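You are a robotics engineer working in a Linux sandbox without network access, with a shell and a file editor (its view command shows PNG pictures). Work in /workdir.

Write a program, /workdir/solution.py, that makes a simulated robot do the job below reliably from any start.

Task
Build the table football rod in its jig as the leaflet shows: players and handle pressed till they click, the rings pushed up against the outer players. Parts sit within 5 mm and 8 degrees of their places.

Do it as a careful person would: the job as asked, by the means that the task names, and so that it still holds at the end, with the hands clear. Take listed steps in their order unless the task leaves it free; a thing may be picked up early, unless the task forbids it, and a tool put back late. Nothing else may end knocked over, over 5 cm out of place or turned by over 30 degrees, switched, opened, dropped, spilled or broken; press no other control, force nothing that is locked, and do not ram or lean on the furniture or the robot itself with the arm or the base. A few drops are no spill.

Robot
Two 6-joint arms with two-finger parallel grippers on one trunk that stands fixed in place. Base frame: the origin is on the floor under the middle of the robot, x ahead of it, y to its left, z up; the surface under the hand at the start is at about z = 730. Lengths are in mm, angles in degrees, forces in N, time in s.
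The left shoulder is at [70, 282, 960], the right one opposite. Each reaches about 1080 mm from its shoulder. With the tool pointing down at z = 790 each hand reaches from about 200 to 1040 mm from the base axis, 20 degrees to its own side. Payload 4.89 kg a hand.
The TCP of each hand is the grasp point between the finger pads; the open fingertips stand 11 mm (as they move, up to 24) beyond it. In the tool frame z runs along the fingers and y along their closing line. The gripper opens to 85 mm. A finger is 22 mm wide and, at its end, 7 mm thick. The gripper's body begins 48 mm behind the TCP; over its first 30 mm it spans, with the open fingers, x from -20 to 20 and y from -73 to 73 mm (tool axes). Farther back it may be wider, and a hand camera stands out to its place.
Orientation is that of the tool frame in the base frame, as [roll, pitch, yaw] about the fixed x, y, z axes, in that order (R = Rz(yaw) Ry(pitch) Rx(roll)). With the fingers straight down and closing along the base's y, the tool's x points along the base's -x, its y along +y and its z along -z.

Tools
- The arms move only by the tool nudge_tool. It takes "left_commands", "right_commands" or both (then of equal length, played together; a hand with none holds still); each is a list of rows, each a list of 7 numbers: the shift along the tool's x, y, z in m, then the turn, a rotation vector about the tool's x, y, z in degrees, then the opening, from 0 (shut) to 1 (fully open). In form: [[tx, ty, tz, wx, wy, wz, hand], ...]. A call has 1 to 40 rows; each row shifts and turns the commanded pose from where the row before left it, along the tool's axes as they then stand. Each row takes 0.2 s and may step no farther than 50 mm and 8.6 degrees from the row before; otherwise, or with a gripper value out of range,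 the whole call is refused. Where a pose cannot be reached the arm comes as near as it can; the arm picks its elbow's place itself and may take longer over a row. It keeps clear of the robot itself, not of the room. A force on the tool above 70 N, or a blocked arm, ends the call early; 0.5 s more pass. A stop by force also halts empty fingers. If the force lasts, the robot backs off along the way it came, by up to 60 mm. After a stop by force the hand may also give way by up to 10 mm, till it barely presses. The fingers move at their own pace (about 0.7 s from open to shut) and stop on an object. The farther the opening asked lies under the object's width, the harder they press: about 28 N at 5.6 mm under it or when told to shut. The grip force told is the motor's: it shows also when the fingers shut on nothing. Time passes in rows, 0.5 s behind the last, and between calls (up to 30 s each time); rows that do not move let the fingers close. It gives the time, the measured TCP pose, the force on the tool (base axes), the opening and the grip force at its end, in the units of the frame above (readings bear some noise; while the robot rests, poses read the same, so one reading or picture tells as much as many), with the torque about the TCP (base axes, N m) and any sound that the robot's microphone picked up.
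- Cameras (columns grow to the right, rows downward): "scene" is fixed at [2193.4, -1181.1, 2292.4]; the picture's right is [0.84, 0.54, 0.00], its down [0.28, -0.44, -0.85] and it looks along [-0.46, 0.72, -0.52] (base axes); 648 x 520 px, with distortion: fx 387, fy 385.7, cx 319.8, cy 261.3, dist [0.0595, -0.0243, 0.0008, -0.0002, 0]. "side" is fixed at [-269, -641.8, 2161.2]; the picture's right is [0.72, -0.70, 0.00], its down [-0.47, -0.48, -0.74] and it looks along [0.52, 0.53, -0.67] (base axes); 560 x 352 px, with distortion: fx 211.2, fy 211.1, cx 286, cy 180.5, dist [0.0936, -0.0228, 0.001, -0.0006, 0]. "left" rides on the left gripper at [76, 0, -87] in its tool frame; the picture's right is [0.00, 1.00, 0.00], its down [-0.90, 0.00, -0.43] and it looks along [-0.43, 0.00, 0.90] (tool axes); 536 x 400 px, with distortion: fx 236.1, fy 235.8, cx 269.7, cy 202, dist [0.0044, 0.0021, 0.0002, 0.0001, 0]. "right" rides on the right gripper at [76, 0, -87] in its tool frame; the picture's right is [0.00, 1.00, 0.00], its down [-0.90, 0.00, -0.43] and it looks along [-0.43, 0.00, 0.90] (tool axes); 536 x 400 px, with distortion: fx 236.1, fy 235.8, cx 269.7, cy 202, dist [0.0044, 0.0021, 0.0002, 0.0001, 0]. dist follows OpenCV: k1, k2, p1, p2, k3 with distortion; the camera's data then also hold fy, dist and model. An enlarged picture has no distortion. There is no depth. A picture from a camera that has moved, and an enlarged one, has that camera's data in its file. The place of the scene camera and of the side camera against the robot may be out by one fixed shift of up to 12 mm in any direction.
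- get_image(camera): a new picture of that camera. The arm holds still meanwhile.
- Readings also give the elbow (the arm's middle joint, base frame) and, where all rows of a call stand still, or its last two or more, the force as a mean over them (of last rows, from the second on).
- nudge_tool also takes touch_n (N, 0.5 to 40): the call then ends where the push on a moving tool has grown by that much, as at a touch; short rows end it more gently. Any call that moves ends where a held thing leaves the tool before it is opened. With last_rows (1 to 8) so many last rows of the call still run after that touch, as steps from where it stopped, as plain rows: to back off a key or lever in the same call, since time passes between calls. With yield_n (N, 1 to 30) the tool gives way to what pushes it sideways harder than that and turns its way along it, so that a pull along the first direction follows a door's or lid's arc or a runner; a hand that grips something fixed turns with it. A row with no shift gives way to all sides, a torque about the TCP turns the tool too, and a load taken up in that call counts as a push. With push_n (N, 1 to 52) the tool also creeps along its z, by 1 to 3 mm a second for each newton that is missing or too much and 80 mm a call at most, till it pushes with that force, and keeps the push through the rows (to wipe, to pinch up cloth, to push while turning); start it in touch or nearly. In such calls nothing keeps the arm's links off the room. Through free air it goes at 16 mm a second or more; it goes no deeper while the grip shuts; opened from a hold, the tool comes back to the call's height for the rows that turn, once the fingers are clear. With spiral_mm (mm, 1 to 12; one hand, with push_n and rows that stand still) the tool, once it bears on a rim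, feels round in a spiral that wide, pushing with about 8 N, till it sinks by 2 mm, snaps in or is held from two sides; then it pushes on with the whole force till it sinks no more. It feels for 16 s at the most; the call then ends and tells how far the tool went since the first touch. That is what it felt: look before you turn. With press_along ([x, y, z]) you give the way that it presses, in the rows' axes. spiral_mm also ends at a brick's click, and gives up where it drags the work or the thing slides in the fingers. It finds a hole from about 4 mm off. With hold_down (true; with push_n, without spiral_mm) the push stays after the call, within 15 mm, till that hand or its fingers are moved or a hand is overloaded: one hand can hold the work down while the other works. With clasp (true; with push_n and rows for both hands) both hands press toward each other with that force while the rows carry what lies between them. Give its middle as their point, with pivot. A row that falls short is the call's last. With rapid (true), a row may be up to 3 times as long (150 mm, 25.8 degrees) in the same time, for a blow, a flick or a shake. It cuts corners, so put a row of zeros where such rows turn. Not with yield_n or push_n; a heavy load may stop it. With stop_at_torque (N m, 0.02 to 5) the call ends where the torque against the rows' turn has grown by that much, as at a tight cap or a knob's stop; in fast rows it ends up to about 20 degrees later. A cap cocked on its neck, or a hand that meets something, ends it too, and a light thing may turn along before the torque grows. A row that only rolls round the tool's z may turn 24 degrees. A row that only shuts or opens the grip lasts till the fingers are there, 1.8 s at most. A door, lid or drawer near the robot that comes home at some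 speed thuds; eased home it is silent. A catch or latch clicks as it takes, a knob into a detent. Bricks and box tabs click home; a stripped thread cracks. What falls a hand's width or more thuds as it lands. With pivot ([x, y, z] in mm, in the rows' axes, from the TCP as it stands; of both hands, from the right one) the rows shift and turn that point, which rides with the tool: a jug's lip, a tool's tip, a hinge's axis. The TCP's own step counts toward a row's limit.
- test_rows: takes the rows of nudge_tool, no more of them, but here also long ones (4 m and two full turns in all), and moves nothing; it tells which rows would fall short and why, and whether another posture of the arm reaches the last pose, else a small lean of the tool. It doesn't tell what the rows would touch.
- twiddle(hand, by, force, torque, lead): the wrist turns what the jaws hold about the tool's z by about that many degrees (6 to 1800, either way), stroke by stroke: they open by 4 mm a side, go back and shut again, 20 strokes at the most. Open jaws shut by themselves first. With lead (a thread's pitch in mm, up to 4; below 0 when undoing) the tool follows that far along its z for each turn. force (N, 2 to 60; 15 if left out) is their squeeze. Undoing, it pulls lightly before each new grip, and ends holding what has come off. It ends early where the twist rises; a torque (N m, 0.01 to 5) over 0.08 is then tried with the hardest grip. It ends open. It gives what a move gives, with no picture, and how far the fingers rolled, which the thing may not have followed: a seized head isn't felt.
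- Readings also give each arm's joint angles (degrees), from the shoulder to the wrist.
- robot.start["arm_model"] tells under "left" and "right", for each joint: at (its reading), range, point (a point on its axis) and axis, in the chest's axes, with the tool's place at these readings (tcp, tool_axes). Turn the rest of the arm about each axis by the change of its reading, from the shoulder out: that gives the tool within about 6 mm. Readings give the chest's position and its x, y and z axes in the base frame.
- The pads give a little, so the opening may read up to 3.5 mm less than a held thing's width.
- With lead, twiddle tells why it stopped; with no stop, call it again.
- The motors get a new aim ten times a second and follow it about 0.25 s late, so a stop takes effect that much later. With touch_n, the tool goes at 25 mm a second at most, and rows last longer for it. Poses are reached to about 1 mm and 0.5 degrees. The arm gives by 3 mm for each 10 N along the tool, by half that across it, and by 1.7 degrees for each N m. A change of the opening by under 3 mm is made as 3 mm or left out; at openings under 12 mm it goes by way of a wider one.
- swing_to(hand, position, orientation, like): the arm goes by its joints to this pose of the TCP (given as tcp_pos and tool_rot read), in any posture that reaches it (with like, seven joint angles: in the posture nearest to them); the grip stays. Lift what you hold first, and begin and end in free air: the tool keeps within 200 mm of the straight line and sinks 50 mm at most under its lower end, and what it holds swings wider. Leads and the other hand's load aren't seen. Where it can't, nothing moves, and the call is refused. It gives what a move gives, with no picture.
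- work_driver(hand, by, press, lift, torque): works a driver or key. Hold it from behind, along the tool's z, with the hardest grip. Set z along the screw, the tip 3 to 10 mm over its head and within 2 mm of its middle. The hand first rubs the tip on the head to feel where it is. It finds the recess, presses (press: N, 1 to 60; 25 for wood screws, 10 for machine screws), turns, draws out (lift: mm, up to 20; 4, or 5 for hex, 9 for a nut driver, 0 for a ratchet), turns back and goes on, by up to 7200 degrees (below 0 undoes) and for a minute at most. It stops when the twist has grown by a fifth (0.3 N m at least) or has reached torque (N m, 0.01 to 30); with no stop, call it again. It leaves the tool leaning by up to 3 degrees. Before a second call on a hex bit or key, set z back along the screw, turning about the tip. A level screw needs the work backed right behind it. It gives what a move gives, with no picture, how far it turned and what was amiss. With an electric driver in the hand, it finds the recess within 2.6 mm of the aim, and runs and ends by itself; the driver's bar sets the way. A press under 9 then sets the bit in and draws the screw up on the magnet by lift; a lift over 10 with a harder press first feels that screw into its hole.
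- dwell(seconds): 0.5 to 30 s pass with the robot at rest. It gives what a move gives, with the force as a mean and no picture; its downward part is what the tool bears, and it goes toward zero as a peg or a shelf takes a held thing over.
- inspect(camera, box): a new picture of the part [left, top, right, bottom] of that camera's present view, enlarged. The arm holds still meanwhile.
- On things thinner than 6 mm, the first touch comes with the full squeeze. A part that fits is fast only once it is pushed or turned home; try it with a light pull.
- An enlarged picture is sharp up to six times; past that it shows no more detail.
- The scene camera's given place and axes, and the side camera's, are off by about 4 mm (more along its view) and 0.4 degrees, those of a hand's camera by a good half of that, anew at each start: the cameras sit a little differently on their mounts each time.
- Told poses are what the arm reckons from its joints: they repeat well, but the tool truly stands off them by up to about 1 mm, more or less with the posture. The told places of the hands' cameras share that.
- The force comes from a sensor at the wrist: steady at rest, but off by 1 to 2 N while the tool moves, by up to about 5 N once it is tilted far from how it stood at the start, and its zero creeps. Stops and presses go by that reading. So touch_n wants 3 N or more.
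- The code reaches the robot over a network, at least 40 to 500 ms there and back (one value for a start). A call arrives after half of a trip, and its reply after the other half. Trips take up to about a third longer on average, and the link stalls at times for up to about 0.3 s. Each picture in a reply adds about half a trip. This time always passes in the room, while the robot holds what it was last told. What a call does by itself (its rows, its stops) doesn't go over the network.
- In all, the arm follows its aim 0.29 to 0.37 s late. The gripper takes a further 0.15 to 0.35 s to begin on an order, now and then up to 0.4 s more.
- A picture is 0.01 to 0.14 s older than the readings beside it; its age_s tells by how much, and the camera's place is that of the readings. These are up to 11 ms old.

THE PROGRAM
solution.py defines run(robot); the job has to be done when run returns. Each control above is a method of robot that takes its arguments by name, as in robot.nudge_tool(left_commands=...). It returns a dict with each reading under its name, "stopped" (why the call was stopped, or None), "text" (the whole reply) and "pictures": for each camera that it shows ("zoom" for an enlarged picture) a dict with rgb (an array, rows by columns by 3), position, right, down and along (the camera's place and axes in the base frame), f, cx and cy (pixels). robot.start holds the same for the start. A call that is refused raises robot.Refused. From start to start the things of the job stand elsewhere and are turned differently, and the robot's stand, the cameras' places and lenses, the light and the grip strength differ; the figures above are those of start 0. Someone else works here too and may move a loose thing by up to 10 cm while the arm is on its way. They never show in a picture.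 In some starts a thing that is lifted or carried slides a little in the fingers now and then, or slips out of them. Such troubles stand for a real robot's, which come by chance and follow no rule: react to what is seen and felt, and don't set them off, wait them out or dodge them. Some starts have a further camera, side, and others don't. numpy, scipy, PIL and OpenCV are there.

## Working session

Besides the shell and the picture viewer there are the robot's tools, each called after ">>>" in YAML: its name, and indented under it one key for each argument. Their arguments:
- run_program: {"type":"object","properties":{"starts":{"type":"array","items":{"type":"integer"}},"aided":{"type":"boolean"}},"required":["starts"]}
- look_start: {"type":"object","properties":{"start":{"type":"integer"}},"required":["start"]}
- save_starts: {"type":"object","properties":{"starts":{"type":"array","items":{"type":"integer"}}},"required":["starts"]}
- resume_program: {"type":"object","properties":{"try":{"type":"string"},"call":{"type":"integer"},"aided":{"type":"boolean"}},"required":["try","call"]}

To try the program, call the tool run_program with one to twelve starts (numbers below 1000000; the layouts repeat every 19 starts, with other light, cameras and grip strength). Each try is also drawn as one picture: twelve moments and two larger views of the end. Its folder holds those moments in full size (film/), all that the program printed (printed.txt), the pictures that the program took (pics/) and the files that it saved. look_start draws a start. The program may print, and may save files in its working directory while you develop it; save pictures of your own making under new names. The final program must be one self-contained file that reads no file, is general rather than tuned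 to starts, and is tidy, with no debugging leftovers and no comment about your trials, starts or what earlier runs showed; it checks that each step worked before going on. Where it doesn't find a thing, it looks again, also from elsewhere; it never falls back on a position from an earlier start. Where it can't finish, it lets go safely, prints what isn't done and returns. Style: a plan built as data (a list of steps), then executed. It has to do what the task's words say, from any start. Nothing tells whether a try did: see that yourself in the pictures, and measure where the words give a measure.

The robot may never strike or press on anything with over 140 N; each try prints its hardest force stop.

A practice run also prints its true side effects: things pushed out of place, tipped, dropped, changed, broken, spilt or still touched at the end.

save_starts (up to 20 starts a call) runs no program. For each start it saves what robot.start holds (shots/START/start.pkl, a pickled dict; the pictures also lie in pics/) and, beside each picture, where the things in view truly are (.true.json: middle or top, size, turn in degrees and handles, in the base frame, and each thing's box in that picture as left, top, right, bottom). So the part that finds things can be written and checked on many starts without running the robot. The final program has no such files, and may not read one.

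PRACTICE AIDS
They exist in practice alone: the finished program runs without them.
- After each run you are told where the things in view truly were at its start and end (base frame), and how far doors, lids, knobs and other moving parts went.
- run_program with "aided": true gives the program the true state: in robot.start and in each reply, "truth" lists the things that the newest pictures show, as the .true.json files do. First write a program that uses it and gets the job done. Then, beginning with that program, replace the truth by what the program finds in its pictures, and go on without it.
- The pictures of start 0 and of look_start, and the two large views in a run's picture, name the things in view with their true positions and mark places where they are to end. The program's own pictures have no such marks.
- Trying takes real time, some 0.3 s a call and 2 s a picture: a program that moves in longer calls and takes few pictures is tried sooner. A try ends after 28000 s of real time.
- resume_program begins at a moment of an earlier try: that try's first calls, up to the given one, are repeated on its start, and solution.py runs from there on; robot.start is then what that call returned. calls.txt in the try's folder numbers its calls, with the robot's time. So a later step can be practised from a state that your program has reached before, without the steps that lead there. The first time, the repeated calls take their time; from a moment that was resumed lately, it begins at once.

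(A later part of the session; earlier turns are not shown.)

```bash
cd /workdir && bash final.sh && cat src/p6_job.py
```

```text
1567 lines; notes left: 0
UNUSED in module {'CORNER', 'cost', 'direct', 'length', 'CELL', 'vital', 'flat_looks', 'SIZE', 'grips'}
# ------------------------------------------------------------------ the job

ALOFT, HIGH = TABLE + 104, TABLE + 310    # for carrying, and for looking over the table
LANE = 120.0                              # up to this x of the jig the hand can turn clear of the leaflet
VIEWS = ({"right": ((450, -520), (730, -520), (730, -130), (450, -130)), "left": ((730, 260), (450, 260))},
         {"right": ((420, -330), (600, -600), (760, -330), (600, -60)), "left": ((600, 400), (760, 90), (420, 90))})
JIG_VIEWS = (((10, 0, 160), 0, 0), ((0, 40, 150), 90, 0), ((0, 0, 110), 0, 35), ((0, -40, 150), -90, 0))
NEST_TRIES = ((0, 0), (0, 0), (0.5, 0), (0, -0.5), (0, 0.5), (-0.6, 0), (0.7, -0.7), (0.7, 0.7), (-1.2, 0), (1.4, 0))
BORE_TRIES = ((0, 0), (0, -1.5), (0, 1.5), *product((1.2, -1.2), (0, -1.5, 1.5)), (0, 3), (0, -3), (2.4, 0), (-2.4, 0),
              (0, 4.5))
WAYS_OUT = [(0, 0), *(level((0, 0, 0), yaw)[:2, 0] * far for far in (35, 70, 110) for yaw in range(0, 360, 45))]
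SURE = 0.55                               # the support from which a match counts


def aloft(pose):
    return raised(pose, max(0, ALOFT - pose[2, 3]))


class Job:
    def __init__(self, robot):
        self.last_seen = {}                    # for each kind, where to look first if one is missing
        self.arms = {side: Arm(robot, side, self.last_seen) for side in ("left", "right")}
        self.out = list(self.arms.values())    # the arms that are not parked
        self.fixed, self.built, self.loose = [], [], []
        self.surveys, self.misses, self.ground = 0, 0, None

    # ---------------------------------------------------------- what is where

    @property
    def jig(self):
        return self.fixed[0].pose

    @property
    def known(self):
        return self.fixed + self.built + self.loose

    def hiders(self, arm, but=None):
        return [thing for thing in self.fixed[:1] + self.built + arm.held() if thing is not but]

    def placed(self, kind, place):
        """The part that has been built in at a place, or None."""
        return next((t for t in self.built if t.kind is kind and distance(t.pose, self.jig @ place) < 150), None)

    def forget(self, thing):
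        (self.built if thing in self.built else self.loose).remove(thing)
        self.last_seen[thing.kind] = thing.pose

    # ---------------------------------------------------------- getting about

    def in_lane(self, pose):
        return frame((min(0, self.jig[0, 3] + LANE - pose[0, 3]), 0, 0)) @ pose if self.fixed else pose

    def route(self, start, goal):
        up, over = aloft(start), aloft(goal)
        if distance(up, over) < 50 and np.linalg.norm(turn_of(inverse(up) @ over)) < 20:
            return [up, over, goal]
        return [up, self.in_lane(up), self.in_lane(over), over, goal]

    def park(self, arm):
        if arm in self.out:
            up = aloft(arm.pose) if self.fixed else raised(arm.pose, max(0, HIGH - arm.pose[2, 3]))
            arm.go(up, self.in_lane(up), tool_pose((400, 560 * arm.outward, HIGH), 0, 15), within=8)
            self.out.remove(arm)

    def other(self, arm):
        return self.arms["left" if arm.side == "right" else "right"]

    def travel(self, arm, goal, within=1.3):
        self.park(self.other(arm))
        self.out = [arm]
        arm.go(*self.route(arm.pose, goal), within=within)

    def nearest_arms(self, *poses):
        return sorted(self.arms.values(), key=lambda arm: max(map(arm.reach, poses)) - 60 * (arm in self.out))

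    def arm_for(self, start, *poses):
        """The arm that can travel to `start` and go on through the poses, or None."""
        for arm in self.nearest_arms(start, *poses):
            if max(map(arm.reach, [start, *poses])) < 1000:
                self.park(self.other(arm))
                if arm.can_reach([*self.route(arm.pose, start), *poses]):
                    return arm
        return None

    # ---------------------------------------------------------- looking

    def look_over_table(self):
        pictures = {"left": [], "right": []}
        for side, views in VIEWS[self.surveys % len(VIEWS)].items():
            arm = self.arms[side]
            self.park(arm)
            self.park(self.other(arm))
            self.out, arm.opening = [arm], 85
            for x, y in views:
                arm.go(tool_pose((x, y, HIGH), 0, 15), within=8)
                pictures[side].append(arm.look())
        self.surveys += 1
        return pictures["right"] + pictures["left"]

    @staticmethod
    def find_jig(pictures):
        view = TopView(pictures, TABLE + 14)
        for _, spot in view.spot(JIG.looks, np.arange(-30, 31, 2), 0.77, view.table()):
            right = [picture for picture in pictures if picture.mount is pictures[0].mount]
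            return locate(right, JIG, raised(spot, -14), (5, 5, 0, 0, 0, 1))[0]
        raise Trouble("the jig is not to be seen")

    def calibrate(self, arm, jig):
        """Finds the jig and the camera's mount together, from views with the tool turned different ways."""
        pictures, matches = [], []
        for (x, y, z), yaw, tilt in JIG_VIEWS:
            self.travel(arm, jig @ tool_pose((x, y + 100 * arm.outward, z), yaw, tilt), within=8)
            pictures.append(arm.look())
        for shift in product((0, -5, 5), (0, -6, 6), (0,)):
            arm.mount[:] = np.eye(4)
            match = locate(pictures, JIG, jig @ frame(shift), (2.5, 2.5, 2.5, 0.1, 0.1, 0.5),
                           loose_mount=(2.5, 2.5, 2.5, 0.4, 0.4, 0.4))
            matches.append((*match, arm.mount.copy()))
        jig, _, arm.mount[:] = max(matches, key=lambda match: match[1])
        board = jig @ frame((0, 95 * arm.outward, 0)) @ grip_pose((15, BOARD, 0))
        arm.opening = 0
        self.travel(arm, raised(board, 14))
        if not arm.feel(raised(board, -6), force=4):
            raise Trouble("the jig is not to be felt")
        note("felt", arm.pose[2, 3] - board[2, 3])
        jig = raised(jig, arm.pose[2, 3] - board[2, 3])
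        for _ in range(2):
            jig, support = locate(pictures, JIG, jig, (1, 1, 0, 0.05, 0.05, 0.2),
                                  loose_mount=(1, 1, 1, 0.15, 0.15, 0.15))
        note("calibrate", arm.side, jig, support, arm.mount)
        if support < 0.5:
            arm.mount[:] = np.eye(4)
            raise Trouble("the jig is not made out")
        arm.jig = jig
        return pictures

    def survey(self, *_):
        """Finds all the loose parts anew, and the first time the jig and the leaflet."""
        pictures = self.look_over_table()
        if not all(arm.jig is not None for arm in self.arms.values()):
            self.fixed = [Thing(JIG, self.find_jig(pictures))]
            for arm in self.arms.values():
                pictures += self.calibrate(arm, self.jig)
                self.fixed[0].pose = arm.jig
        self.ground = TopView(pictures, self.jig[2, 3])
        within = self.ground.table()
        if missing(LEAFLET, self.fixed):
            spots = self.ground.spot(LEAFLET.looks, np.arange(-20, 21), 0.77, within)
            self.fixed += [Thing(LEAFLET, pose) for _, pose in spots[:1]]
        self.loose = find_parts(pictures, self.jig[2, 3], within, self.fixed + self.built)
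        self.loose.sort(key=lambda thing: -thing.pose[1, 3])
        note("survey", *[item for thing in self.fixed + self.loose for item in ("\n   ", thing.kind.name, thing.pose)])

    def search(self, kind):
        """Looks for a missing part where it was last seen, then wherever its colours show."""
        if missing(kind, self.known) and kind in self.last_seen:
            self.examine(kind, self.last_seen.pop(kind))
        if missing(kind, self.known):
            pictures = self.look_over_table()
            within = TopView(pictures, self.jig[2, 3]).table()
            for picture in pictures:
                picture.fade([thing for thing in self.known if thing.kind is not JIG], 0)
            views = [TopView(pictures, self.jig[2, 3] + height) for height in (12, 30, 48)]
            for spot in stray_spots(kind, views, within)[:4]:
                if missing(kind, self.known):
                    self.examine(kind, spot)

    def examine(self, kind, near, again=True):
        """Looks at a spot from three sides and tells whether the part lies there, or hangs on the rod."""
        spot, aside = level((*near[:2, 3], self.jig[2, 3] + 20), yaw_of(near)), 200 if kind is ROD else 75
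        views = [self.in_lane(tool_pose(spot[:3, 3] + (-10, y, 110), 0, tilt))
                 for y, tilt in ((aside, 0), (0, 35), (-aside, 0))]
        arm, pictures = self.arm_for(*views), []
        if not arm:
            return False
        arm.opening = 0 if kind is ROD else 85    # open fingers would hide the rod's ends
        for view in views:
            self.travel(arm, view, within=8)
            pictures.append(arm.look() if kind is ROD else arm.look(spot[:3, 3], 120))
        pose, support = make_out(kind, pictures, spot, self.known)
        note("examine", kind.name, spot, "->", pose, support)
        off_centre = support > 0.3 and np.linalg.norm((pose - spot)[:2, 3]) > 40
        if again and off_centre and self.examine(kind, pose, again=False):
            return True
        if support > SURE:
            on_axis = np.linalg.norm((inverse(self.jig @ ROD_PLACE) @ pose)[1:3, 3]) < 5
            threaded = kind in (*RINGS, HANDLE) and on_axis
            if threaded:
                y = (inverse(self.jig) @ pose)[1, 3]
                pose = self.jig @ on_rod(y)
            (self.built if threaded else self.loose).insert(0, Thing(kind, pose))
        return support > SURE

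    def find_load(self, arm, pictures, wary):
        """Measures how the load sits in the fingers. If `wary`, it takes less to believe that it has slid."""
        kind = arm.load.kind
        squashed = np.diag([1, arm.width / kind.grips[0][2] if kind.squeeze else 1, 1, 1])
        pitch = 0.2 if kind is ROD else 0.4
        tight = np.array([1.5, 0.6, 0.5 if kind.radius else 0.3, 0, pitch, pitch])
        wide = tight * (4, 1, 14, 0, 12, 1) + ((0, 0.4, 0, 7, 0, 0) if kind in SHELLS else 0)
        firm, slid = (locate(pictures, kind, arm.pose @ guess @ squashed, loose, self.built)
                      for guess, loose in ((arm.taken, tight), (arm.load.pose, wide)))
        pose, support = slid if slid[1] > firm[1] + (0.04 if wary else 0.12) else firm
        load = inverse(arm.pose) @ pose @ inverse(squashed)
        note("load", kind.name, inverse(arm.taken) @ load, firm[1], "wide", inverse(arm.pose @ arm.taken) @ slid[0] @ inverse(squashed), slid[1])
        if support > 0.35:
            arm.load.pose = frame(load[:3, 3], turn_of(load))

    # ---------------------------------------------------------- taking and leaving

    def hand_fits(self, tool, width):
        """Whether the open hand gets from the lane to a pose without touching anything."""
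        hand, near = hand_points(width + 10), backed(tool, 32)
        return (carry(tool, hand)[:, 2].min() > self.jig[2, 3]
                and clear(hand, [tool, near, aloft(near), self.in_lane(aloft(near))], self.known))

    def way_out(self, kind, tool, hold):
        """The way on which a part is lifted, sideways at first if it lies under something; None if there is none."""
        body = carry(inverse(hold.tool), kind.shape.points())
        body = body[~blocked(carry(tool, body), carry(tool, body), self.known)]    # all but where it rests on things
        both = np.vstack([body, hand_points(hold.width + 10)])
        lift = max(ALOFT - tool[2, 3], TABLE + 70 - carry(tool, body)[:, 2].min(), 20)
        for rise, (x, y) in product((4, 0), WAYS_OUT):
            up, out, top = raised(tool, rise), frame((x, y, rise)) @ tool, frame((x, y, lift)) @ tool
            legs = [up, out] if x or y else [], [raised(out, 2 * rise), top, self.in_lane(top)]
            if all(clear(both, leg, self.known) for leg in legs):
                return [tool, up, out, top]
        return None

    def plan_grasp(self, thing, place):
        """The arm, the hold and the way out with which a part can be taken; after misses, less plain ones."""
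        kind, target, skip = thing.kind, self.jig @ place, (0, 0, 2, 6)[self.misses % 4]
        grasps = ((tool, hold) for tool, hold in ways_to_take(thing, target) if self.hand_fits(tool, hold.width))
        for tool, hold in islice(grasps, skip, skip + 24):
            way = self.way_out(kind, tool, hold)
            if way:
                goal = target @ hold.tool
                entry = goal if kind.length > 100 else target @ frame((90, 0, 0)) @ hold.tool
                onward = [*self.route(way[-1], entry), goal] if hold.direct else []
                arm = self.arm_for(backed(tool, 32), *way, *onward)
                if arm:
                    return arm, hold, way
        self.misses += 1
        raise Trouble(f"the {kind.name} lies where no hand can take it")

    def take(self, thing, place):
        """Picks a part up after a look from above and a close one. Gives the arm, None if it's gone, and the hold."""
        kind = thing.kind
        self.forget(thing)
        for height, doubts in ((48, (5, 2, 5)), (0, (2, 1.5, 2)), (0, None)):
            on_table = kind in SHELLS and thing.pose[2, 2] > 0.999 and abs(thing.pose[2, 3] - self.jig[2, 3]) < 4
            if on_table:
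                thing.pose = level((*thing.pose[:2, 3], self.jig[2, 3]), yaw_of(thing.pose))
            arm, hold, way = self.plan_grasp(thing, place)
            arm.opening, stop = hold.width + 10, raised(backed(way[0], 32), height)
            if doubts or not slight(inverse(arm.pose) @ stop, 8):
                self.travel(arm, stop)
            if doubts:
                picture = arm.look(thing.pose[:3, 3], 100 if kind.length > 50 else 50)
                along, up, yaw = doubts
                loose = lying(thing.pose, along, up * (0.05 if on_table else 1), yaw * (0.15 if kind is ROD else 1))
                turns = (0, 180) if kind is HANDLE else (0,)
                pose, support = best_turn([picture], kind, thing.pose, turns, loose, self.hiders(arm))
                note("look", kind.name, inverse(thing.pose) @ pose, support)
                if support < SURE:
                    return None, hold
                thing.pose = pose
        self.misses += 1
        arm.go(backed(way[0], 30))
        arm.grasp(kind, way[0], hold)
        arm.way, self.misses = way, 0
        arm.go(*way[1:], within=8)
        return arm, hold

    def put_down(self, arm):
        self.travel(arm, arm.way[-1])
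        arm.feel(*arm.way[-2:0:-1], raised(arm.way[0], -5), force=4, step=4)
        arm.release()
        arm.go(backed(arm.pose, 32), within=8)

    def hand_over(self, giver):
        """Passes a shell that is upside down to the other hand, which takes it from its other face."""
        def stance(arm, y, tilt):
            return tool_pose((400, y * arm.outward, TABLE + 250), 90 * arm.outward, tilt)

        taker, kind = self.other(giver), giver.load.kind
        fingertips = carry(inverse(giver.load.pose), (0, 0, fingertip(giver.width)))
        grip = CHEST if fingertips[0] < 0 else HIPS
        self.travel(giver, stance(giver, 120, 0), within=8)
        self.out, taker.opening = [giver, taker], grip[2] + 10
        try:
            taker.go(stance(taker, 220, 0), within=8)
            giver.go(stance(giver, 20, 75))
            shell = giver.held()[0].pose
            choices = [Hold(grip_pose(grip, flip, tilt), grip[2], 0) for flip in (0, 180) for tilt in (0, -15, -30)]
            hold = min(choices, key=lambda h: np.linalg.norm(turn_of(inverse(shell @ h.tool) @ stance(taker, 0, 75))))
            taker.go(backed(shell @ hold.tool, 45))
            fingers = Thing(Kind("gripper", gripper_shape(giver.width)), giver.pose)
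            found, support = locate([taker.look(shell[:3, 3], 100)], kind, shell, (2.5, 2, 1.5, 0, 2, 1), [fingers])
            note("hand over", inverse(shell) @ found, support, "hold", hold.tool)
            tool = (found if support > 0.4 else shell) @ hold.tool
            taker.go(backed(tool, 25))
            taker.grasp(kind, tool, hold)
            taker.way = []
            giver.release()
        finally:
            for arm in sorted(self.out, key=lambda arm: arm.load is not None):
                arm.go(backed(arm.pose, 50), stance(arm, 220, 0), within=8)
        return taker

    def free_way(self, arm):
        """The way down to a free part of the table for a shell, face up or leaning so that it falls face up."""
        kind, load = arm.load.kind, arm.load.pose
        spots = sorted(product(np.arange(340, self.jig[0, 3] + 60, 40), np.arange(-520, 521, 40)),
                       key=lambda spot: np.linalg.norm(spot - np.array([450, 330 * arm.outward])))
        for spot in spots:
            area = np.c_[patch((-85, 85), (-85, 85), (13, 13)) + spot, np.full(169, self.jig[2, 3])]
            if (self.ground.at("green", area) > 0.5).mean() < 0.8 or blocked(area + (0, 0, 60), area, self.known).any():
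                continue
            for roll, yaw in product((0, 55, -55), (0, 180, 90, -90)):
                pose = level((*spot, self.jig[2, 3] + (18 if roll else 7)), yaw) @ kind.rolled(roll)
                tool = pose @ inverse(load)
                if tool[2, 2] < -0.7 and abs(yaw_of(tool)) < 100 and self.hand_fits(tool, 34) \
                        and arm.can_reach(self.route(arm.pose, tool)):
                    return [tool, raised(tool, 25)]
        raise Trouble(f"there is no room for the {kind.name}")

    def fetch(self, kind, place):
        """Gives the arm that has picked up a part for a place, or None if the place is filled already."""
        for _ in range(8):
            if not self.placed(kind, place):
                self.search(kind)
            if self.placed(kind, place):
                return None
            if missing(kind, self.loose) == kind.count:
                self.survey()
            things = [thing for thing in self.loose if thing.kind is kind]
            if not things:
                break
            arm, hold = self.take(things[self.misses % len(things)], place)
            if arm and hold.direct:
                return arm
            if arm:
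                arm = self.hand_over(arm) if hold.tool[2, 2] > 0.5 else arm
                self.park(self.other(arm))
                arm.way = self.free_way(arm)
                self.put_down(arm)
        raise Trouble(f"no {kind.name} is to be had")

    # ---------------------------------------------------------- the steps

    def lay(self, kind, place):
        """Lowers a shell or the rod into its place, trying a little to each side till it sinks in."""
        arm = self.fetch(kind, place)
        if not arm:
            return
        for tries, (dx, dy) in enumerate(NEST_TRIES):
            target = self.aim_at(arm, kind, place, wary=tries % 2)
            tool = target @ frame((dy, dx, 0) if kind is ROD else (dx, dy, 0)) @ inverse(arm.load.pose)
            arm.go(raised(tool, 24), raised(tool, 16))
            arm.go(raised(tool, 9))
            arm.feel(raised(tool, -3), force=4)
            note("seat", inverse(tool) @ arm.pose, arm.force)
            if arm.pose[2, 3] - tool[2, 3] < (2.5 if kind is FRONT else 2):    # a front shell rests on the pegs
                break
        else:
            raise Trouble(f"the {kind.name} does not sink into its place")
        arm.release()
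        arm.go(raised(arm.pose, 45))
        loose = (1.5, 1.5, 1.5, 0, *((0.15, 0.15) if kind is ROD else (1.5, 1)))
        picture = arm.look() if kind is ROD else arm.look(target[:3, 3], 100)
        pose, support = identify([picture], kind, target, loose, self.hiders(arm))
        miss = inverse(target) @ pose
        note("confirm", kind.name, miss, support)
        if support < 0.4 or np.linalg.norm(miss[:3, 3]) > 3 or np.linalg.norm(turn_of(miss)) > 2.5:
            raise Trouble(f"the {kind.name} does not lie in its place")
        self.built.append(Thing(kind, pose))

    def aim_at(self, arm, kind, place, wary):
        """Holds the load over its place and measures both. Gives where the load has to go."""
        target, aside = arm.jig @ place, -np.copysign(42, place[1, 3]) * (kind is FRONT)
        self.travel(arm, target @ frame((0, aside, 24)) @ inverse(arm.load.pose))
        pictures = [arm.look(), arm.look(carry(target, (-15, aside / 2, 10)), 80)]
        self.find_load(arm, pictures, wary)
        if kind is FRONT:
            found, support = locate(pictures, BACK, raised(target, PEDESTAL - AXIS), (1, 0.8, 0.3, 0, 0, 0.5),
                                    self.hiders(arm, but=self.placed(BACK, place)))
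            found = raised(found, AXIS - PEDESTAL)
        else:
            found, support = locate(pictures, JIG, arm.jig, (0.5, 0.5, 0.2, 0, 0, 0.05), self.hiders(arm)[1:])
            found = found @ place
        note("target", inverse(target) @ found, support)
        return found if support > 0.4 else target

    def press(self, kind, place, must_click=True):
        """Presses a front shell down with the shut fingers till it clicks."""
        self.lay(kind, place)
        arm = self.nearest_arms(self.jig @ place)[0]
        tool = arm.jig @ place @ grip_pose((13, 14, 0))
        self.travel(arm, raised(tool, 20))
        arm.grip(0)
        if not arm.feel(raised(tool, -4), force=4, step=3) or arm.pose[2, 3] - tool[2, 3] > 2.5:
            self.forget(self.placed(kind, place))
            raise Trouble(f"the {kind.name} does not sit on its pegs")
        note("press from", arm.pose[2, 3] - tool[2, 3])
        clicked = arm.press(-arm.jig[:3, 2])
        note("press", clicked, arm.pose[2, 3] - tool[2, 3])
        arm.go(raised(tool, 20))
        if must_click and not clicked:
            raise Trouble(f"the {kind.name} did not click")

    def joints(self):
        """How many parts have clicked home and not popped open since."""
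        return sum(arm.clicks - arm.pops for arm in self.arms.values())

    def press_again(self, kind, place):
        """Presses a player once more while one of them is open; a pop does not tell which."""
        if self.joints() < len(NESTS):
            self.press(kind, place, must_click=False)

    def count_joints(self, *_):
        if self.joints() <= len(NESTS):
            raise Trouble("a player or the handle is not clicked home")

    def thread(self, kind, place):
        """Slips a ring or the handle over the rod's end and slides it up to what is there."""
        arm = self.fetch(kind, place)
        if not arm:
            return
        to_end = level((0, 0, 0), yaw_of(place) - yaw_of(ROD_PLACE)) @ frame(((ROD.length + kind.length) / 2, 0, 0))
        entry, mouth = arm.jig @ ROD_PLACE @ to_end, ((15 if kind is HANDLE else 5) - kind.length / 2, 0, 0)

        def tool(inward, dy=0, dz=0):
            return entry @ frame((-inward, dy, dz)) @ inverse(arm.load.pose)

        def depth():
            return -(inverse(entry) @ arm.held()[0].pose)[0, 3]

        self.travel(arm, tool(-12))
        for tries, (dy, dz) in enumerate(BORE_TRIES):
            pictures = [arm.look(carry(entry, mouth), 48)]
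            self.find_load(arm, pictures, wary=tries % 2)
            rod, _ = locate(pictures, TIPS, arm.jig @ ROD_PLACE, (2, 1.3, 0.2, 0, 0, 0),
                            self.hiders(arm, but=self.placed(ROD, ROD_PLACE)))
            note("rod", inverse(arm.jig @ ROD_PLACE) @ rod, _)
            entry = rod @ to_end
            arm.go(tool(-4, dy, dz))
            arm.feel(tool(12, dy, dz))
            note("enter", dy, dz, inverse(tool(0)) @ arm.pose, arm.force)
            if kind.squeeze:
                self.find_load(arm, [arm.look(carry(entry, mouth), 48)], wary=True)
            if depth() > 7:
                self.slide(arm, entry[:3, 0], place)
            if depth() > 20:
                break
            arm.go(frame(entry[:3, 0] * (depth() + 12)) @ arm.aim)
        else:
            raise Trouble(f"the {kind.name} does not go onto the rod")
        self.built.append(arm.held()[0])
        arm.release()
        self.gap(arm, self.built[-1], place)

    @staticmethod
    def slide(arm, outward, place):
        """Slides the load along the rod to its place, or as far as it goes lightly."""
        rest = (inverse(arm.held()[0].pose) @ arm.jig @ place)[0, 3]
        home = frame(outward * (rest + 0.5) - (0, 0, 0.4)) @ arm.aim
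        for _ in range(3):
            arm.feel(home, step=4)
            note("slide", inverse(home) @ arm.pose, arm.force)
            if distance(arm.pose, home) < 4:
                break

    def gap(self, arm, thing, place):
        """How far a part on the rod stands out beyond its place, reckoned from the outer player."""
        kind, nest = thing.kind, level((0, np.copysign(NESTS[0], place[1, 3]), AXIS))
        self.travel(arm, raised(thing.pose @ grip_pose(kind.grips[0]), 45))
        picture = arm.look()
        pose, support = identify([picture], kind, thing.pose, (4, 0.8, 0.5, 0, 0, 0.5), self.hiders(arm, but=thing))
        if support < 0.35:
            self.forget(thing)
            raise Trouble(f"the {kind.name} is not made out on the rod")
        thing.pose = pose
        player, sure = locate([picture], FRONT, arm.jig @ nest, (1, 1, 0.3, 0, 0, 0.5),
                              self.hiders(arm, but=self.placed(FRONT, nest)))
        jig = frame(player[:3, 3] - (arm.jig @ nest)[:3, 3]) @ arm.jig if sure > SURE else arm.jig
        note("gap", kind.name, inverse(jig @ place) @ pose, support, sure)
        return (inverse(jig @ place) @ pose)[0, 3]

    def push_up(self, kind, place):
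        """Pushes the outermost ring till the rings lie against the player, or the handle till it clicks."""
        self.thread(kind, place)
        thing = self.placed(kind, place)
        arm = self.nearest_arms(thing.pose)[0]
        behind = {BUFFER: (30, -6, 19), HANDLE: (66, -6, 0)}.get(kind)
        arm.opening = behind[2] if behind else kind.grips[0][2] + 10
        gap = self.gap(arm, thing, place)
        if kind is BEARING and gap < 1.2:    # the handle has pushed it home already
            return
        middle = arm.jig @ place
        middle[:3, 3] = thing.pose[:3, 3]
        tool, inward = middle @ grip_pose(behind or kind.grips[0]), -middle[:3, 0]
        arm.go(raised(tool, 40))
        arm.close_in(tool, kind)
        if not behind:
            arm.grip(0)
        arm.feel(frame(inward * (gap + {BUFFER: 5.5, HANDLE: 8}.get(kind, 0.5))) @ tool)
        note("pushed", inverse(tool) @ arm.pose)
        clicked = kind is HANDLE and arm.press(inward)
        note("pressed", inverse(tool) @ arm.pose)
        thing.pose = frame(inward * gap) @ thing.pose
        if behind:
            arm.go(frame(-3 * inward) @ arm.aim)
        else:
            arm.release()
        if kind is HANDLE and not clicked:
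            raise Trouble("the handle did not click")
        if abs(self.gap(arm, thing, place)) > (4 if kind is HANDLE else 2):
            raise Trouble(f"the {kind.name} is not yet home")

    def recover(self):
        """Puts back what is held and lifts the hands."""
        for arm in list(self.out):
            if arm.load:
                arm.way = arm.way or self.free_way(arm)
                self.put_down(arm)
            arm.grip(arm.opening)
            arm.go(aloft(arm.pose), within=8)
```

```bash
cd /workdir && cat src/p7_plan.py src/p5_arm.py src/p4_parts.py
```

```text
# ------------------------------------------------------------------ the plan

@dataclass
class Step:
    text: str
    action: object
    kind: Kind = None
    place: np.ndarray = None    # in the jig's axes
    vital: bool = True          # whether the later steps need it


PLAYERS = tuple(zip(("left", "middle", "right"), NESTS))
PLAN = [
    Step("find the jig and the parts", Job.survey),
    *(Step(f"lay the {name} back shell", Job.lay, BACK, level((0, y, PEDESTAL))) for name, y in PLAYERS),
    Step("lay the rod", Job.lay, ROD, ROD_PLACE),
    *(step for name, y in PLAYERS for step in (
        Step(f"lay the {name} front shell", Job.lay, FRONT, level((0, y, AXIS))),
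        Step(f"press the {name} player shut", Job.press, FRONT, level((0, y, AXIS)), vital=False))),
    Step("thread the left spacer", Job.thread, SPACER, on_rod(213)),
    Step("thread the left buffer", Job.thread, BUFFER, on_rod(233)),
    Step("thread the right spacer", Job.thread, SPACER, on_rod(-213)),
    Step("thread the right buffer", Job.thread, BUFFER, on_rod(-233)),
    Step("thread the bearing", Job.thread, BEARING, on_rod(-257)),
    Step("put the handle on", Job.thread, HANDLE, on_rod(-335)),
    *(Step(f"press the {name} player if it has popped open", Job.press_again, FRONT, level((0, y, AXIS)), vital=False)
      for name, y in PLAYERS),
    Step("press the handle home", Job.push_up, HANDLE, on_rod(-335), vital=False),
    Step("push the right rings up", Job.push_up, BEARING, on_rod(-257), vital=False),
    Step("push the left rings up", Job.push_up, BUFFER, on_rod(233), vital=False),
    Step("make sure that the players and the handle hold", Job.count_joints),
]
ATTEMPTS = 7


def attempt(text, action, *arguments):
    try:
        action(*arguments)
        return True
    except Exception as trouble:
        print(f"Trouble in '{text}': {trouble}")
        return False


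def carry_out(job, step):
    """Does one step, recovering and trying again where something goes wrong."""
    for _ in range(ATTEMPTS):
        note("STEP", step.text)
        if attempt(step.text, step.action, job, step.kind, step.place):
            return True
        if not attempt("recover", job.recover):
            attempt("recover", job.recover)
    return False


def run(robot):
    job, undone = Job(robot), []
    for step in PLAN:
        if any(earlier.vital for earlier in undone) or not carry_out(job, step):
            undone.append(step)
    for arm in job.arms.values():
        attempt("clear the hands", job.park, arm)
    print("Not done: " + "; ".join(step.text for step in undone) if undone else "The rod is built.")


# ------------------------------------------------------------------ an arm

class Trouble(Exception):
    """Something did not go as planned."""


class Arm:
    def __init__(self, robot, side, last_seen):
        start, self.last_seen = robot.start, last_seen
        self.robot, self.side, self.outward = robot, side, 1 if side == "left" else -1
        self.base = np.add(start["arm_model"][side]["point"][0][:2], start["chest position"][:2])
        self.opening = 85.0
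        self.clicks = self.pops = 0
        self.load = None          # what the fingers hold, in the tool's axes
        self.taken = None         # how it sat there at first
        self.least_width = 0.0    # under this the load is gone
        self.way = []             # the tool's poses from where the load can be left up into free air
        self.jig = None           # where this arm finds the jig
        self.mount = np.eye(4)
        self.read(start)
        self.aim = self.pose      # where the tool stands but for the chance error of each move
        self.camera = Picture(start["pictures"][side], self.mount, None)
        self.camera.told = inverse(self.pose) @ self.camera.told

    def read(self, reply):
        self.pose = frame(reply[self.side + "_tcp_pos"])
        self.pose[:3, :3] = Rotation.from_euler("xyz", reply[self.side + "_tool_rot"], degrees=True).as_matrix()
        self.width, self.force = reply[self.side + "_grip_width"], np.array(reply[self.side + "_wrist_force"])
        heard = reply["text"].partition("heard:")[2].partition("\n")[0]
        self.clicks += "snap" in heard or "click" in heard
        self.pops += heard.count("pop")

    def held(self):
        """The load where it is now, as a list."""
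        return [Thing(self.load.kind, self.pose @ self.load.pose)] if self.load else []

    def look(self, at=None, span=0.0):
        """A picture, or an enlarged one of the `span` mm around a point."""
        if at is None:
            data = self.robot.get_image(camera=self.side)["pictures"][self.side]
        else:
            point = carry(inverse(self.pose), at)
            half = span * self.camera.focal * (1, 0.75) / np.linalg.norm(point - self.camera.pose[:3, 3])
            middle = np.clip(self.camera.project(point), half, self.camera.rgb.shape[1::-1] - half)
            box = [int(edge) for edge in (*(middle - half), *(middle + half))]
            data = self.robot.inspect(camera=self.side, box=box)["pictures"]["zoom"]
        return Picture(data, self.mount, Thing(Kind("gripper", gripper_shape(self.width)), self.pose))

    def bearing(self, pose):
        return np.degrees(np.arctan2(*(pose[:2, 3] - self.base)[::-1]))

    def heading(self, pose):
        """The tool's yaw, counted the way that the wrist can turn."""
        return self.bearing(pose) + (yaw_of(pose) - self.bearing(pose) + 180) % 360 - 180

    def reach(self, pose):
        return np.linalg.norm(pose[:2, 3] - self.base)

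    def rows(self, poses, step=45.0, turn=7.5):
        """Rows through the poses in straight lines that bend only to keep away from the shoulder."""
        rows, last = [], self.aim
        for start, goal in zip([self.aim, *poses], poses):
            swing, shift = self.heading(goal) - self.heading(start), goal[:3, 3] - start[:3, 3]
            rest = turn_of(inverse(start) @ frame(turn=(0, 0, -swing)) @ goal)
            count = int(max(np.linalg.norm(shift) / step, (abs(swing) + np.linalg.norm(rest)) / turn)) + 1
            for share in np.arange(1, count + 1) / count:
                pose = frame(turn=(0, 0, swing * share)) @ start @ frame(turn=rest * share)
                pose[:3, 3] = start[:3, 3] + shift * share
                nearest = min(self.reach(start), self.reach(goal), 330)
                pose[:2, 3] = self.base + (pose[:2, 3] - self.base) * max(1, nearest / self.reach(pose))
                rows.append(self.row(inverse(last) @ pose))
                last = pose
        return rows

    def row(self, change):
        return np.r_[change[:3, 3] / 1000, turn_of(change), self.opening / 85].tolist()

    def can_reach(self, poses):
        rows = self.rows(poses, step=300, turn=60)
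        try:
            return "fall short" not in self.robot.test_rows(**{self.side + "_commands": rows})["text"]
        except self.robot.Refused:
            return False

    def play(self, rows, **options):
        """Runs the rows and tells whether they were stopped."""
        for first in range(0, len(rows), 40):
            reply = self.robot.nudge_tool(**{self.side + "_commands": rows[first:first + 40]}, **options)
            self.read(reply)
            for row in rows[first:first + 40]:
                self.aim = self.aim @ frame(np.multiply(row[:3], 1000), row[3:6])
            miss = inverse(self.aim) @ self.pose
            trust = 1 if reply["stopped"] or not slight(miss, 1.3) else 0.35
            self.aim = self.aim @ frame(miss[:3, 3] * trust, turn_of(miss) * trust)
            for thing in self.held():
                self.last_seen[thing.kind] = thing.pose
                if self.width < self.least_width:
                    self.load, self.opening = None, self.least_width + 13
                    raise Trouble(f"the {thing.kind.name} slipped out of the fingers")
            if reply["stopped"]:
                return True
        return False

    def go(self, *poses, within=1.3):
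        """Moves through free air, then makes up for what is left over."""
        for _ in range(3):
            if self.play(self.rows(poses)):
                raise Trouble(f"the {self.side} arm was stopped on its way")
            poses = poses[-1:]
            if slight(inverse(self.pose) @ poses[0], within):
                return
        if distance(self.pose, poses[0]) > within + 2:
            raise Trouble(f"the {self.side} arm falls short")

    def feel(self, *poses, force=6.0, step=2.0):
        """Moves slowly through the poses and tells whether the tool met something on the way."""
        return self.play(self.rows(poses, step) + [self.row(np.eye(4))] * 2, touch_n=force)

    def press(self, direction, limit=42.0, most=21.0):
        """Presses on by small steps till a click or the limit, eases off again and tells whether it clicked."""
        step, clicks, before, steps = self.pose[:3, :3].T @ direction * 1.5, self.clicks, self.force, 0
        while self.clicks == clicks and (before - self.force) @ direction < limit and 1.5 * steps < most:
            self.play([self.row(frame(step))])
            steps += 1
        while (before - self.force) @ direction > 4 and steps:
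            self.play([self.row(frame(-step))])
            steps -= 1
        return self.clicks > clicks

    def grip(self, opening):
        """Sets the fingers, anew where a stop has halted them."""
        self.opening = opening
        for _ in range(3):
            if not self.play([self.row(np.eye(4))]):
                return

    def close_in(self, tool, kind):
        if self.feel(tool, step=5) and distance(self.pose, tool) > 3:
            raise Trouble(f"the fingers met something on their way to the {kind.name}")

    def grasp(self, kind, tool, hold):
        """Moves the open fingers onto a part and shuts them."""
        self.close_in(tool, kind)
        x, _, z = (inverse(self.pose) @ tool)[:3, 3]
        self.grip(kind.squeeze)
        if kind.squeeze:
            self.play([self.row(np.eye(4))] * 2)
        self.least_width = kind.squeeze + 0.6 if kind.squeeze else hold.width - 3.5
        note("grasp", self.side, self.pose, self.width, "hold", hold.tool, hold.cost)
        if not self.least_width < self.width < hold.width + 2.5:
            self.grip(hold.width + 10)
            raise Trouble(f"the fingers missed the {kind.name}")
        self.taken = frame((x, 0, z)) @ inverse(hold.tool)
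        self.load = Thing(kind, self.taken)

    def release(self):
        self.load = None
        self.grip(self.width + 10)


# ------------------------------------------------------------------ the things of the job

@dataclass(eq=False)
class Kind:
    name: str
    shape: Shape
    looks: tuple = ()
    count: int = 1
    length: float = 0.0
    radius: float = 0.0       # of a part that is round about its x
    grips: tuple = ()         # x and z of the fingertips, and the width between them
    squeeze: float = 0.0      # the opening asked for while it is held
    flat_looks: tuple = ()    # of a ring that lies on its face

    def rolled(self, by=0):
        """The part's pose about its long axis."""
        return frame(turn=(by, 0, 0)) @ frame((0, 0, 0 if self.radius else -7))

    def middle(self, pose):
        return pose @ inverse(self.rolled())


@dataclass(eq=False)
class Thing:
    kind: Kind
    pose: np.ndarray


def ring(name, colour, count, bore, profile, grip, squeeze=0.0):
    half, radius = np.max(profile, axis=0)
    return Kind(name, ring_shape(bore, profile), [block(colour, (-half, half), radius)], count, 2 * half, radius,
                (grip,), squeeze, flat_ring_looks(colour, bore, radius))


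KNEES, HIPS, CHEST, HEAD = (-34, 2.5, 20.7), (-15, 2.7, 27.9), (20, 3, 33.9), (57, 2.5, 18.6)
PEG, STRIPE = ("red", patch((-11, -9.5), (-0.7, 0.7)), 10), ("white", patch((26, 29), (-11, 11)), 7)
JIG = Kind("jig", jig_shape(), jig_looks())
LEAFLET = Kind("leaflet", leaflet_shape(), leaflet_looks())
BACK = Kind("back shell", shell_shape(False), shell_looks(False), 3, 128, grips=(HIPS, CHEST))
FRONT = Kind("front shell", shell_shape(True), shell_looks(True), 3, 128, grips=(HIPS, KNEES, HEAD))
ROD = Kind("rod", rod_shape(), rod_looks(bare=100), 1, 600, 8,
           (*product((0, 15, 30, 45), (-10, -5), (16,)), (0, -3, 16)))
TIPS = Kind("rod's ends", tips_shape())
SPACER = ring("spacer", "white", 2, 9.2, bevelled(15.07, 6.06), (5.5, -7, 30))
BUFFER = ring("buffer", "black", 2, 8.5, [(3.5 * k - 14, 16 + k % 2) for k in range(9)], (0, -8, 33.5), squeeze=29.5)
BEARING = ring("bearing", "blue", 1, 9.2, bevelled(18.05, 10.06), (2, -9, 36))
HANDLE = Kind("handle", handle_shape(), [block("brown", (-50, 50), 16), block("brown", (-50, 50), 16, ends=False)],
              1, 100, 16, ((15, -8, 31.8), (15, -4, 31.8)))
RINGS, SHELLS = (SPACER, BUFFER, BEARING), (BACK, FRONT)
ROD_PLACE = level((GROOVE, -COLLARS, AXIS), -90)


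def on_rod(y):
    """The place of a ring or the handle; its x points away from the middle."""
    return level((GROOVE, y, AXIS), np.copysign(90, y))


def missing(kind, things):
    return kind.count - sum(thing.kind is kind for thing in things)


# ------------------------------------------------------------------ finding the parts

def mark_shown(pictures, colour, pose, mark, height):
    """How well each picture shows a colour at the points of a small mark on a part, give or take a little."""
    marks = patch((-1.5, 1.5), (-1.5, 1.5))[:, None] + mark
    points = carry(pose, np.dstack([marks, np.full(marks.shape[:2], height)]))
    shares = [p.share(colour, p.project(points), plain=True) * p.sees(points) for p in pictures]
    return [share.mean(1).max() for share in shares]


def own_colour(kind, pictures, pose, hiders):
    """How much a round part at this pose shows its own colour, in the picture where it is lit best."""
    edges, shares = kind.shape.edges, []
    points, normals = carry(pose, edges[:, :3]), unit(edges[:, 6:9] + edges[:, 9:12]) @ pose[:3, :3].T
    for picture in pictures:
        shown = (dot(unit(picture.pose[:3, 3] - points), normals) > 0.6) & picture.sees(points, hiders)
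        share = picture.share(kind.looks[0][0], picture.project(points[None]), plain=True)[0, shown]
        shares.append(share.sum() / (len(share) + 3))
    return max(shares)


def identify(pictures, kind, guess, loose, hiders):
    """Like `locate`, with the support raised or lowered by what the colours tell: a shell's peg or stripe shows
    which face is up, the collars show which way round the rod lies, and the other parts are of one colour."""
    pose, support = locate(pictures, kind, guess, loose, hiders)
    if kind in SHELLS:
        colour, mark, rise = PEG if kind is BACK else STRIPE
        shown = np.mean(mark_shown(pictures, colour, pose, mark, 7 + np.copysign(rise, pose[2, 2])))
        return pose, support + pose[2, 2] * np.interp(shown, (0.2, 0.6), (-0.12, 0.12))
    if kind is ROD:
        shown = max(mark_shown(pictures, "black", pose, patch((-19.25, 19.25), (-5, 5), (2, 4)) - (COLLARS, 0), 8))
        return pose, support + np.interp(shown, (0.2, 0.45), (-0.3, 0))
    shown = own_colour(kind, pictures, pose, hiders)
    return pose, support + np.interp(shown, (0, 0.15, 0.55, 0.85), (-0.3, 0, 0, 0.15))


def best_turn(pictures, kind, guess, turns, loose, hiders):
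    """The best match, as pose and support, with the guess turned by each of the yaws."""
    return max((identify(pictures, kind, guess @ level((0, 0, 0), turn), loose, hiders) for turn in turns),
               key=lambda match: match[1])


def covered(kind, pose, things):
    """Whether the middle of a thing lies over or under one of the things."""
    points = carry(pose, [(x, y, 0) for x in np.array([-0.3, 0, 0.3]) * kind.length for y in (-7, 0, 7)])
    return blocked(points + (0, 0, 60), points - (0, 0, 60), things).mean() > 0.2


def sighting(kind):
    """The height above the table and the yaws at which a kind is sought, and the least score of its looks."""
    return ((28, np.arange(45, 136), 0.65) if kind is ROD else
            (12, np.arange(0, 360, 5), 0.5) if kind in SHELLS else (20, np.arange(0, 180, 10), 0.22))


def nearest_pictures(pictures, pose, count):
    ends = carry(pose, [(-15, 0, 0), (0, 0, 0), (15, 0, 0)])
    return sorted((p for p in pictures if p.sees(ends).all()), key=lambda p: distance(p.pose, pose))[:count]


def recognise(kind, pictures, spot, hiders):
    """The best match, as pose and support, for a part that lies about where its colours were spotted."""
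    if not pictures:
        return spot, 0.0
    turns = (0, 90) if kind in RINGS else (0, 180) if kind.radius else (0,)
    loose = (6, 4, 2, 0, 0, 1 if kind is ROD else 10 if kind.radius else 4)
    return best_turn(pictures, kind, raised(spot, -12 * (kind in SHELLS)), turns, loose, hiders)


def find_parts(pictures, table, within, known):
    """The parts that the pictures show lying the usual way up, apart from the known things."""
    views = {height: TopView(pictures, table + height) for height in (12, 20, 28)}
    found = []
    for group in ((ROD,), SHELLS, (BEARING, BUFFER), (SPACER,), (HANDLE,)):
        wanted, hiders, spots, matches = sum(missing(kind, known) for kind in group), known + found, [], []
        for kind in group if wanted else ():
            height, yaws, least = sighting(kind)
            spots += [(score, kind, pose) for score, pose in views[height].spot(kind.looks, yaws, least, within)]
        for score, kind, spot in sorted(spots, key=lambda spot: -spot[0]):
            if len(matches) < wanted + 3 and not covered(kind, spot, hiders[1:] + [thing for _, thing in matches]):
                pose, support = recognise(kind, nearest_pictures(pictures, spot, 2), spot, hiders)
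                if support > 0.3:
                    matches.append((score + support, Thing(kind, pose)))
        for _, thing in sorted(matches, key=lambda match: -match[0]):
            if missing(thing.kind, known + found) and not covered(thing.kind, thing.pose, (known + found)[1:]):
                found.append(thing)
    return found


def postures(kind):
    """The ways that a part may have come to rest: its looks, each with the poses that it may have on their plane."""
    if kind in SHELLS:
        return [(kind.looks[:-1], [kind.rolled(by) for by in range(0, 360, 45)])]
    if kind in RINGS:
        leaning = [level((0, 0, 0), yaw) @ frame(turn=(0, -45, 0)) for yaw in range(0, 360, 60)]
        return [(kind.looks, [level((0, 0, 0), yaw) for yaw in range(0, 180, 36)] + leaning),
                (kind.flat_looks, [frame((0, 0, -down), (0, -90, 0)) for down in (0, 6)])]
    if kind is ROD:
        return [(rod_looks(bare=30), [level((0, 0, z), yaw) @ frame(turn=(0, pitch, 0))
                                      for z, yaw, pitch in product((-10, 0, 10), (0, 180), (-1.5, 0, 1.5))])]
    return [(kind.looks, [level((0, 0, 0), yaw) for yaw in (0, 180)])]


def stray_spots(kind, views, within):
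    """Where the colours of a part show, however it lies, from the likeliest place down."""
    _, yaws, least = sighting(kind)
    spots, apart = [], []
    for (looks, _), view in product(postures(kind), views):
        spots += view.spot(looks, yaws, 0.6 * least, within)
    for _, pose in sorted(spots, key=lambda spot: -spot[0]):
        if all(distance(pose, other) > 55 for other in apart):
            apart.append(pose)
    return apart


def make_out(kind, pictures, spot, known):
    """The best match, as pose and support, for a part that lies anyhow near a spot and is none of the known things."""
    def possible(match):
        points = carry(match[0], kind.shape.points())
        return np.mean(blocked(points, points, known) | (points[:, 2] < known[0].pose[2, 3])) < 0.25

    for picture in pictures:
        picture.fade([picture.gripper], 0)
        picture.fade(known[1:], 0.5)
    spreads, loose = (((12, 25, 12, 0, 0.7, 3), (3, 3, 5, 0, 1, 0.5)) if kind is ROD else
                      ((30, 30, 12, 8, 12, 120), (3, 3, 4, 0, 12, 12) if kind in RINGS else (3, 2, 4, 14, 5, 3)))
    matches = []
    for looks, poses in postures(kind):
        plane, score = fit_looks(pictures, looks, spot, spreads)
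        note("   looks", kind.name, plane, score)
        plane = level(plane[:3, 3], yaw_of(plane)) if kind in RINGS else plane
        matches += [identify(pictures, kind, plane @ pose, loose, known) for pose in poses if score > 0.15]
    for count, scale in ((5, 0.8), (2, 0.4)):
        best = sorted(filter(possible, matches), key=lambda match: match[1])[-count:]
        matches = [identify(pictures, kind, pose, np.multiply(loose, scale), known) for pose, _ in best]
    return max(filter(possible, matches), key=lambda match: match[1], default=(spot, 0.0))


# ------------------------------------------------------------------ holding the parts

@dataclass
class Hold:
    tool: np.ndarray       # in the part's axes
    width: float
    cost: float
    direct: bool = True    # whether the part can go to its place in this hold


def grip_pose(grip, yaw=0, tilt=0):
    """The tool in a part's axes."""
    x, z, width = grip
    return backed(tool_pose((x, 0, z + 11 * abs(np.sin(np.radians(tilt)))), yaw, tilt), fingertip(width))


def holds(kind):
    flips = (0, 180) if kind in (*SHELLS, ROD) else (0,)
    for (rank, tilt), (order, grip), flip in product(enumerate((0, 15, -12, 30)), enumerate(kind.grips), flips):
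        yield Hold(grip_pose(grip, flip, tilt), grip[2], 8 * rank + 2 * order + flip / 180)
    if kind in RINGS:
        yield Hold(grip_pose((7.5 - kind.length / 2, -17, kind.grips[0][2]), 0, 57), kind.grips[0][2], 40)
    for roll, tilt, flip in product((0, 180, 90, -90), (0, -15, -30), flips) if kind in SHELLS else ():
        for order, grip in enumerate(((-10, 10, 14), (35, 10, 14)) if roll % 180 else (HIPS, CHEST, KNEES, HEAD)):
            yield Hold(kind.middle(np.eye(4)) @ kind.rolled(roll) @ grip_pose(grip, flip, tilt), grip[2],
                       80 + 2 * order - tilt, direct=False)


def ways_to_take(thing, target):
    """The tool's poses on a part, with their holds, from the plainest to the most awkward."""
    kind, ways = thing.kind, []
    lean = np.radians(12 * (kind is ROD))    # away from the leaflet behind it
    rolls = range(0, 360, 12) if kind.radius else (0, 12, -12)
    for hold, end, roll in product(holds(kind), (0, 180) if kind in RINGS else (0,), rolls):
        tool = kind.middle(thing.pose) @ level((0, 0, 0), end) @ kind.rolled(roll) @ hold.tool
        slant = angle(tool[:3, 2], np.array([np.sin(lean), 0, -np.cos(lean)]))
        if slant < 46:
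            ways.append((slant + hold.cost + angle(tool[:3, 1], (target @ hold.tool)[:3, 1]) / 30, tool, hold))
    return [(tool, hold) for _, tool, hold in sorted(ways, key=lambda way: way[0])]
```

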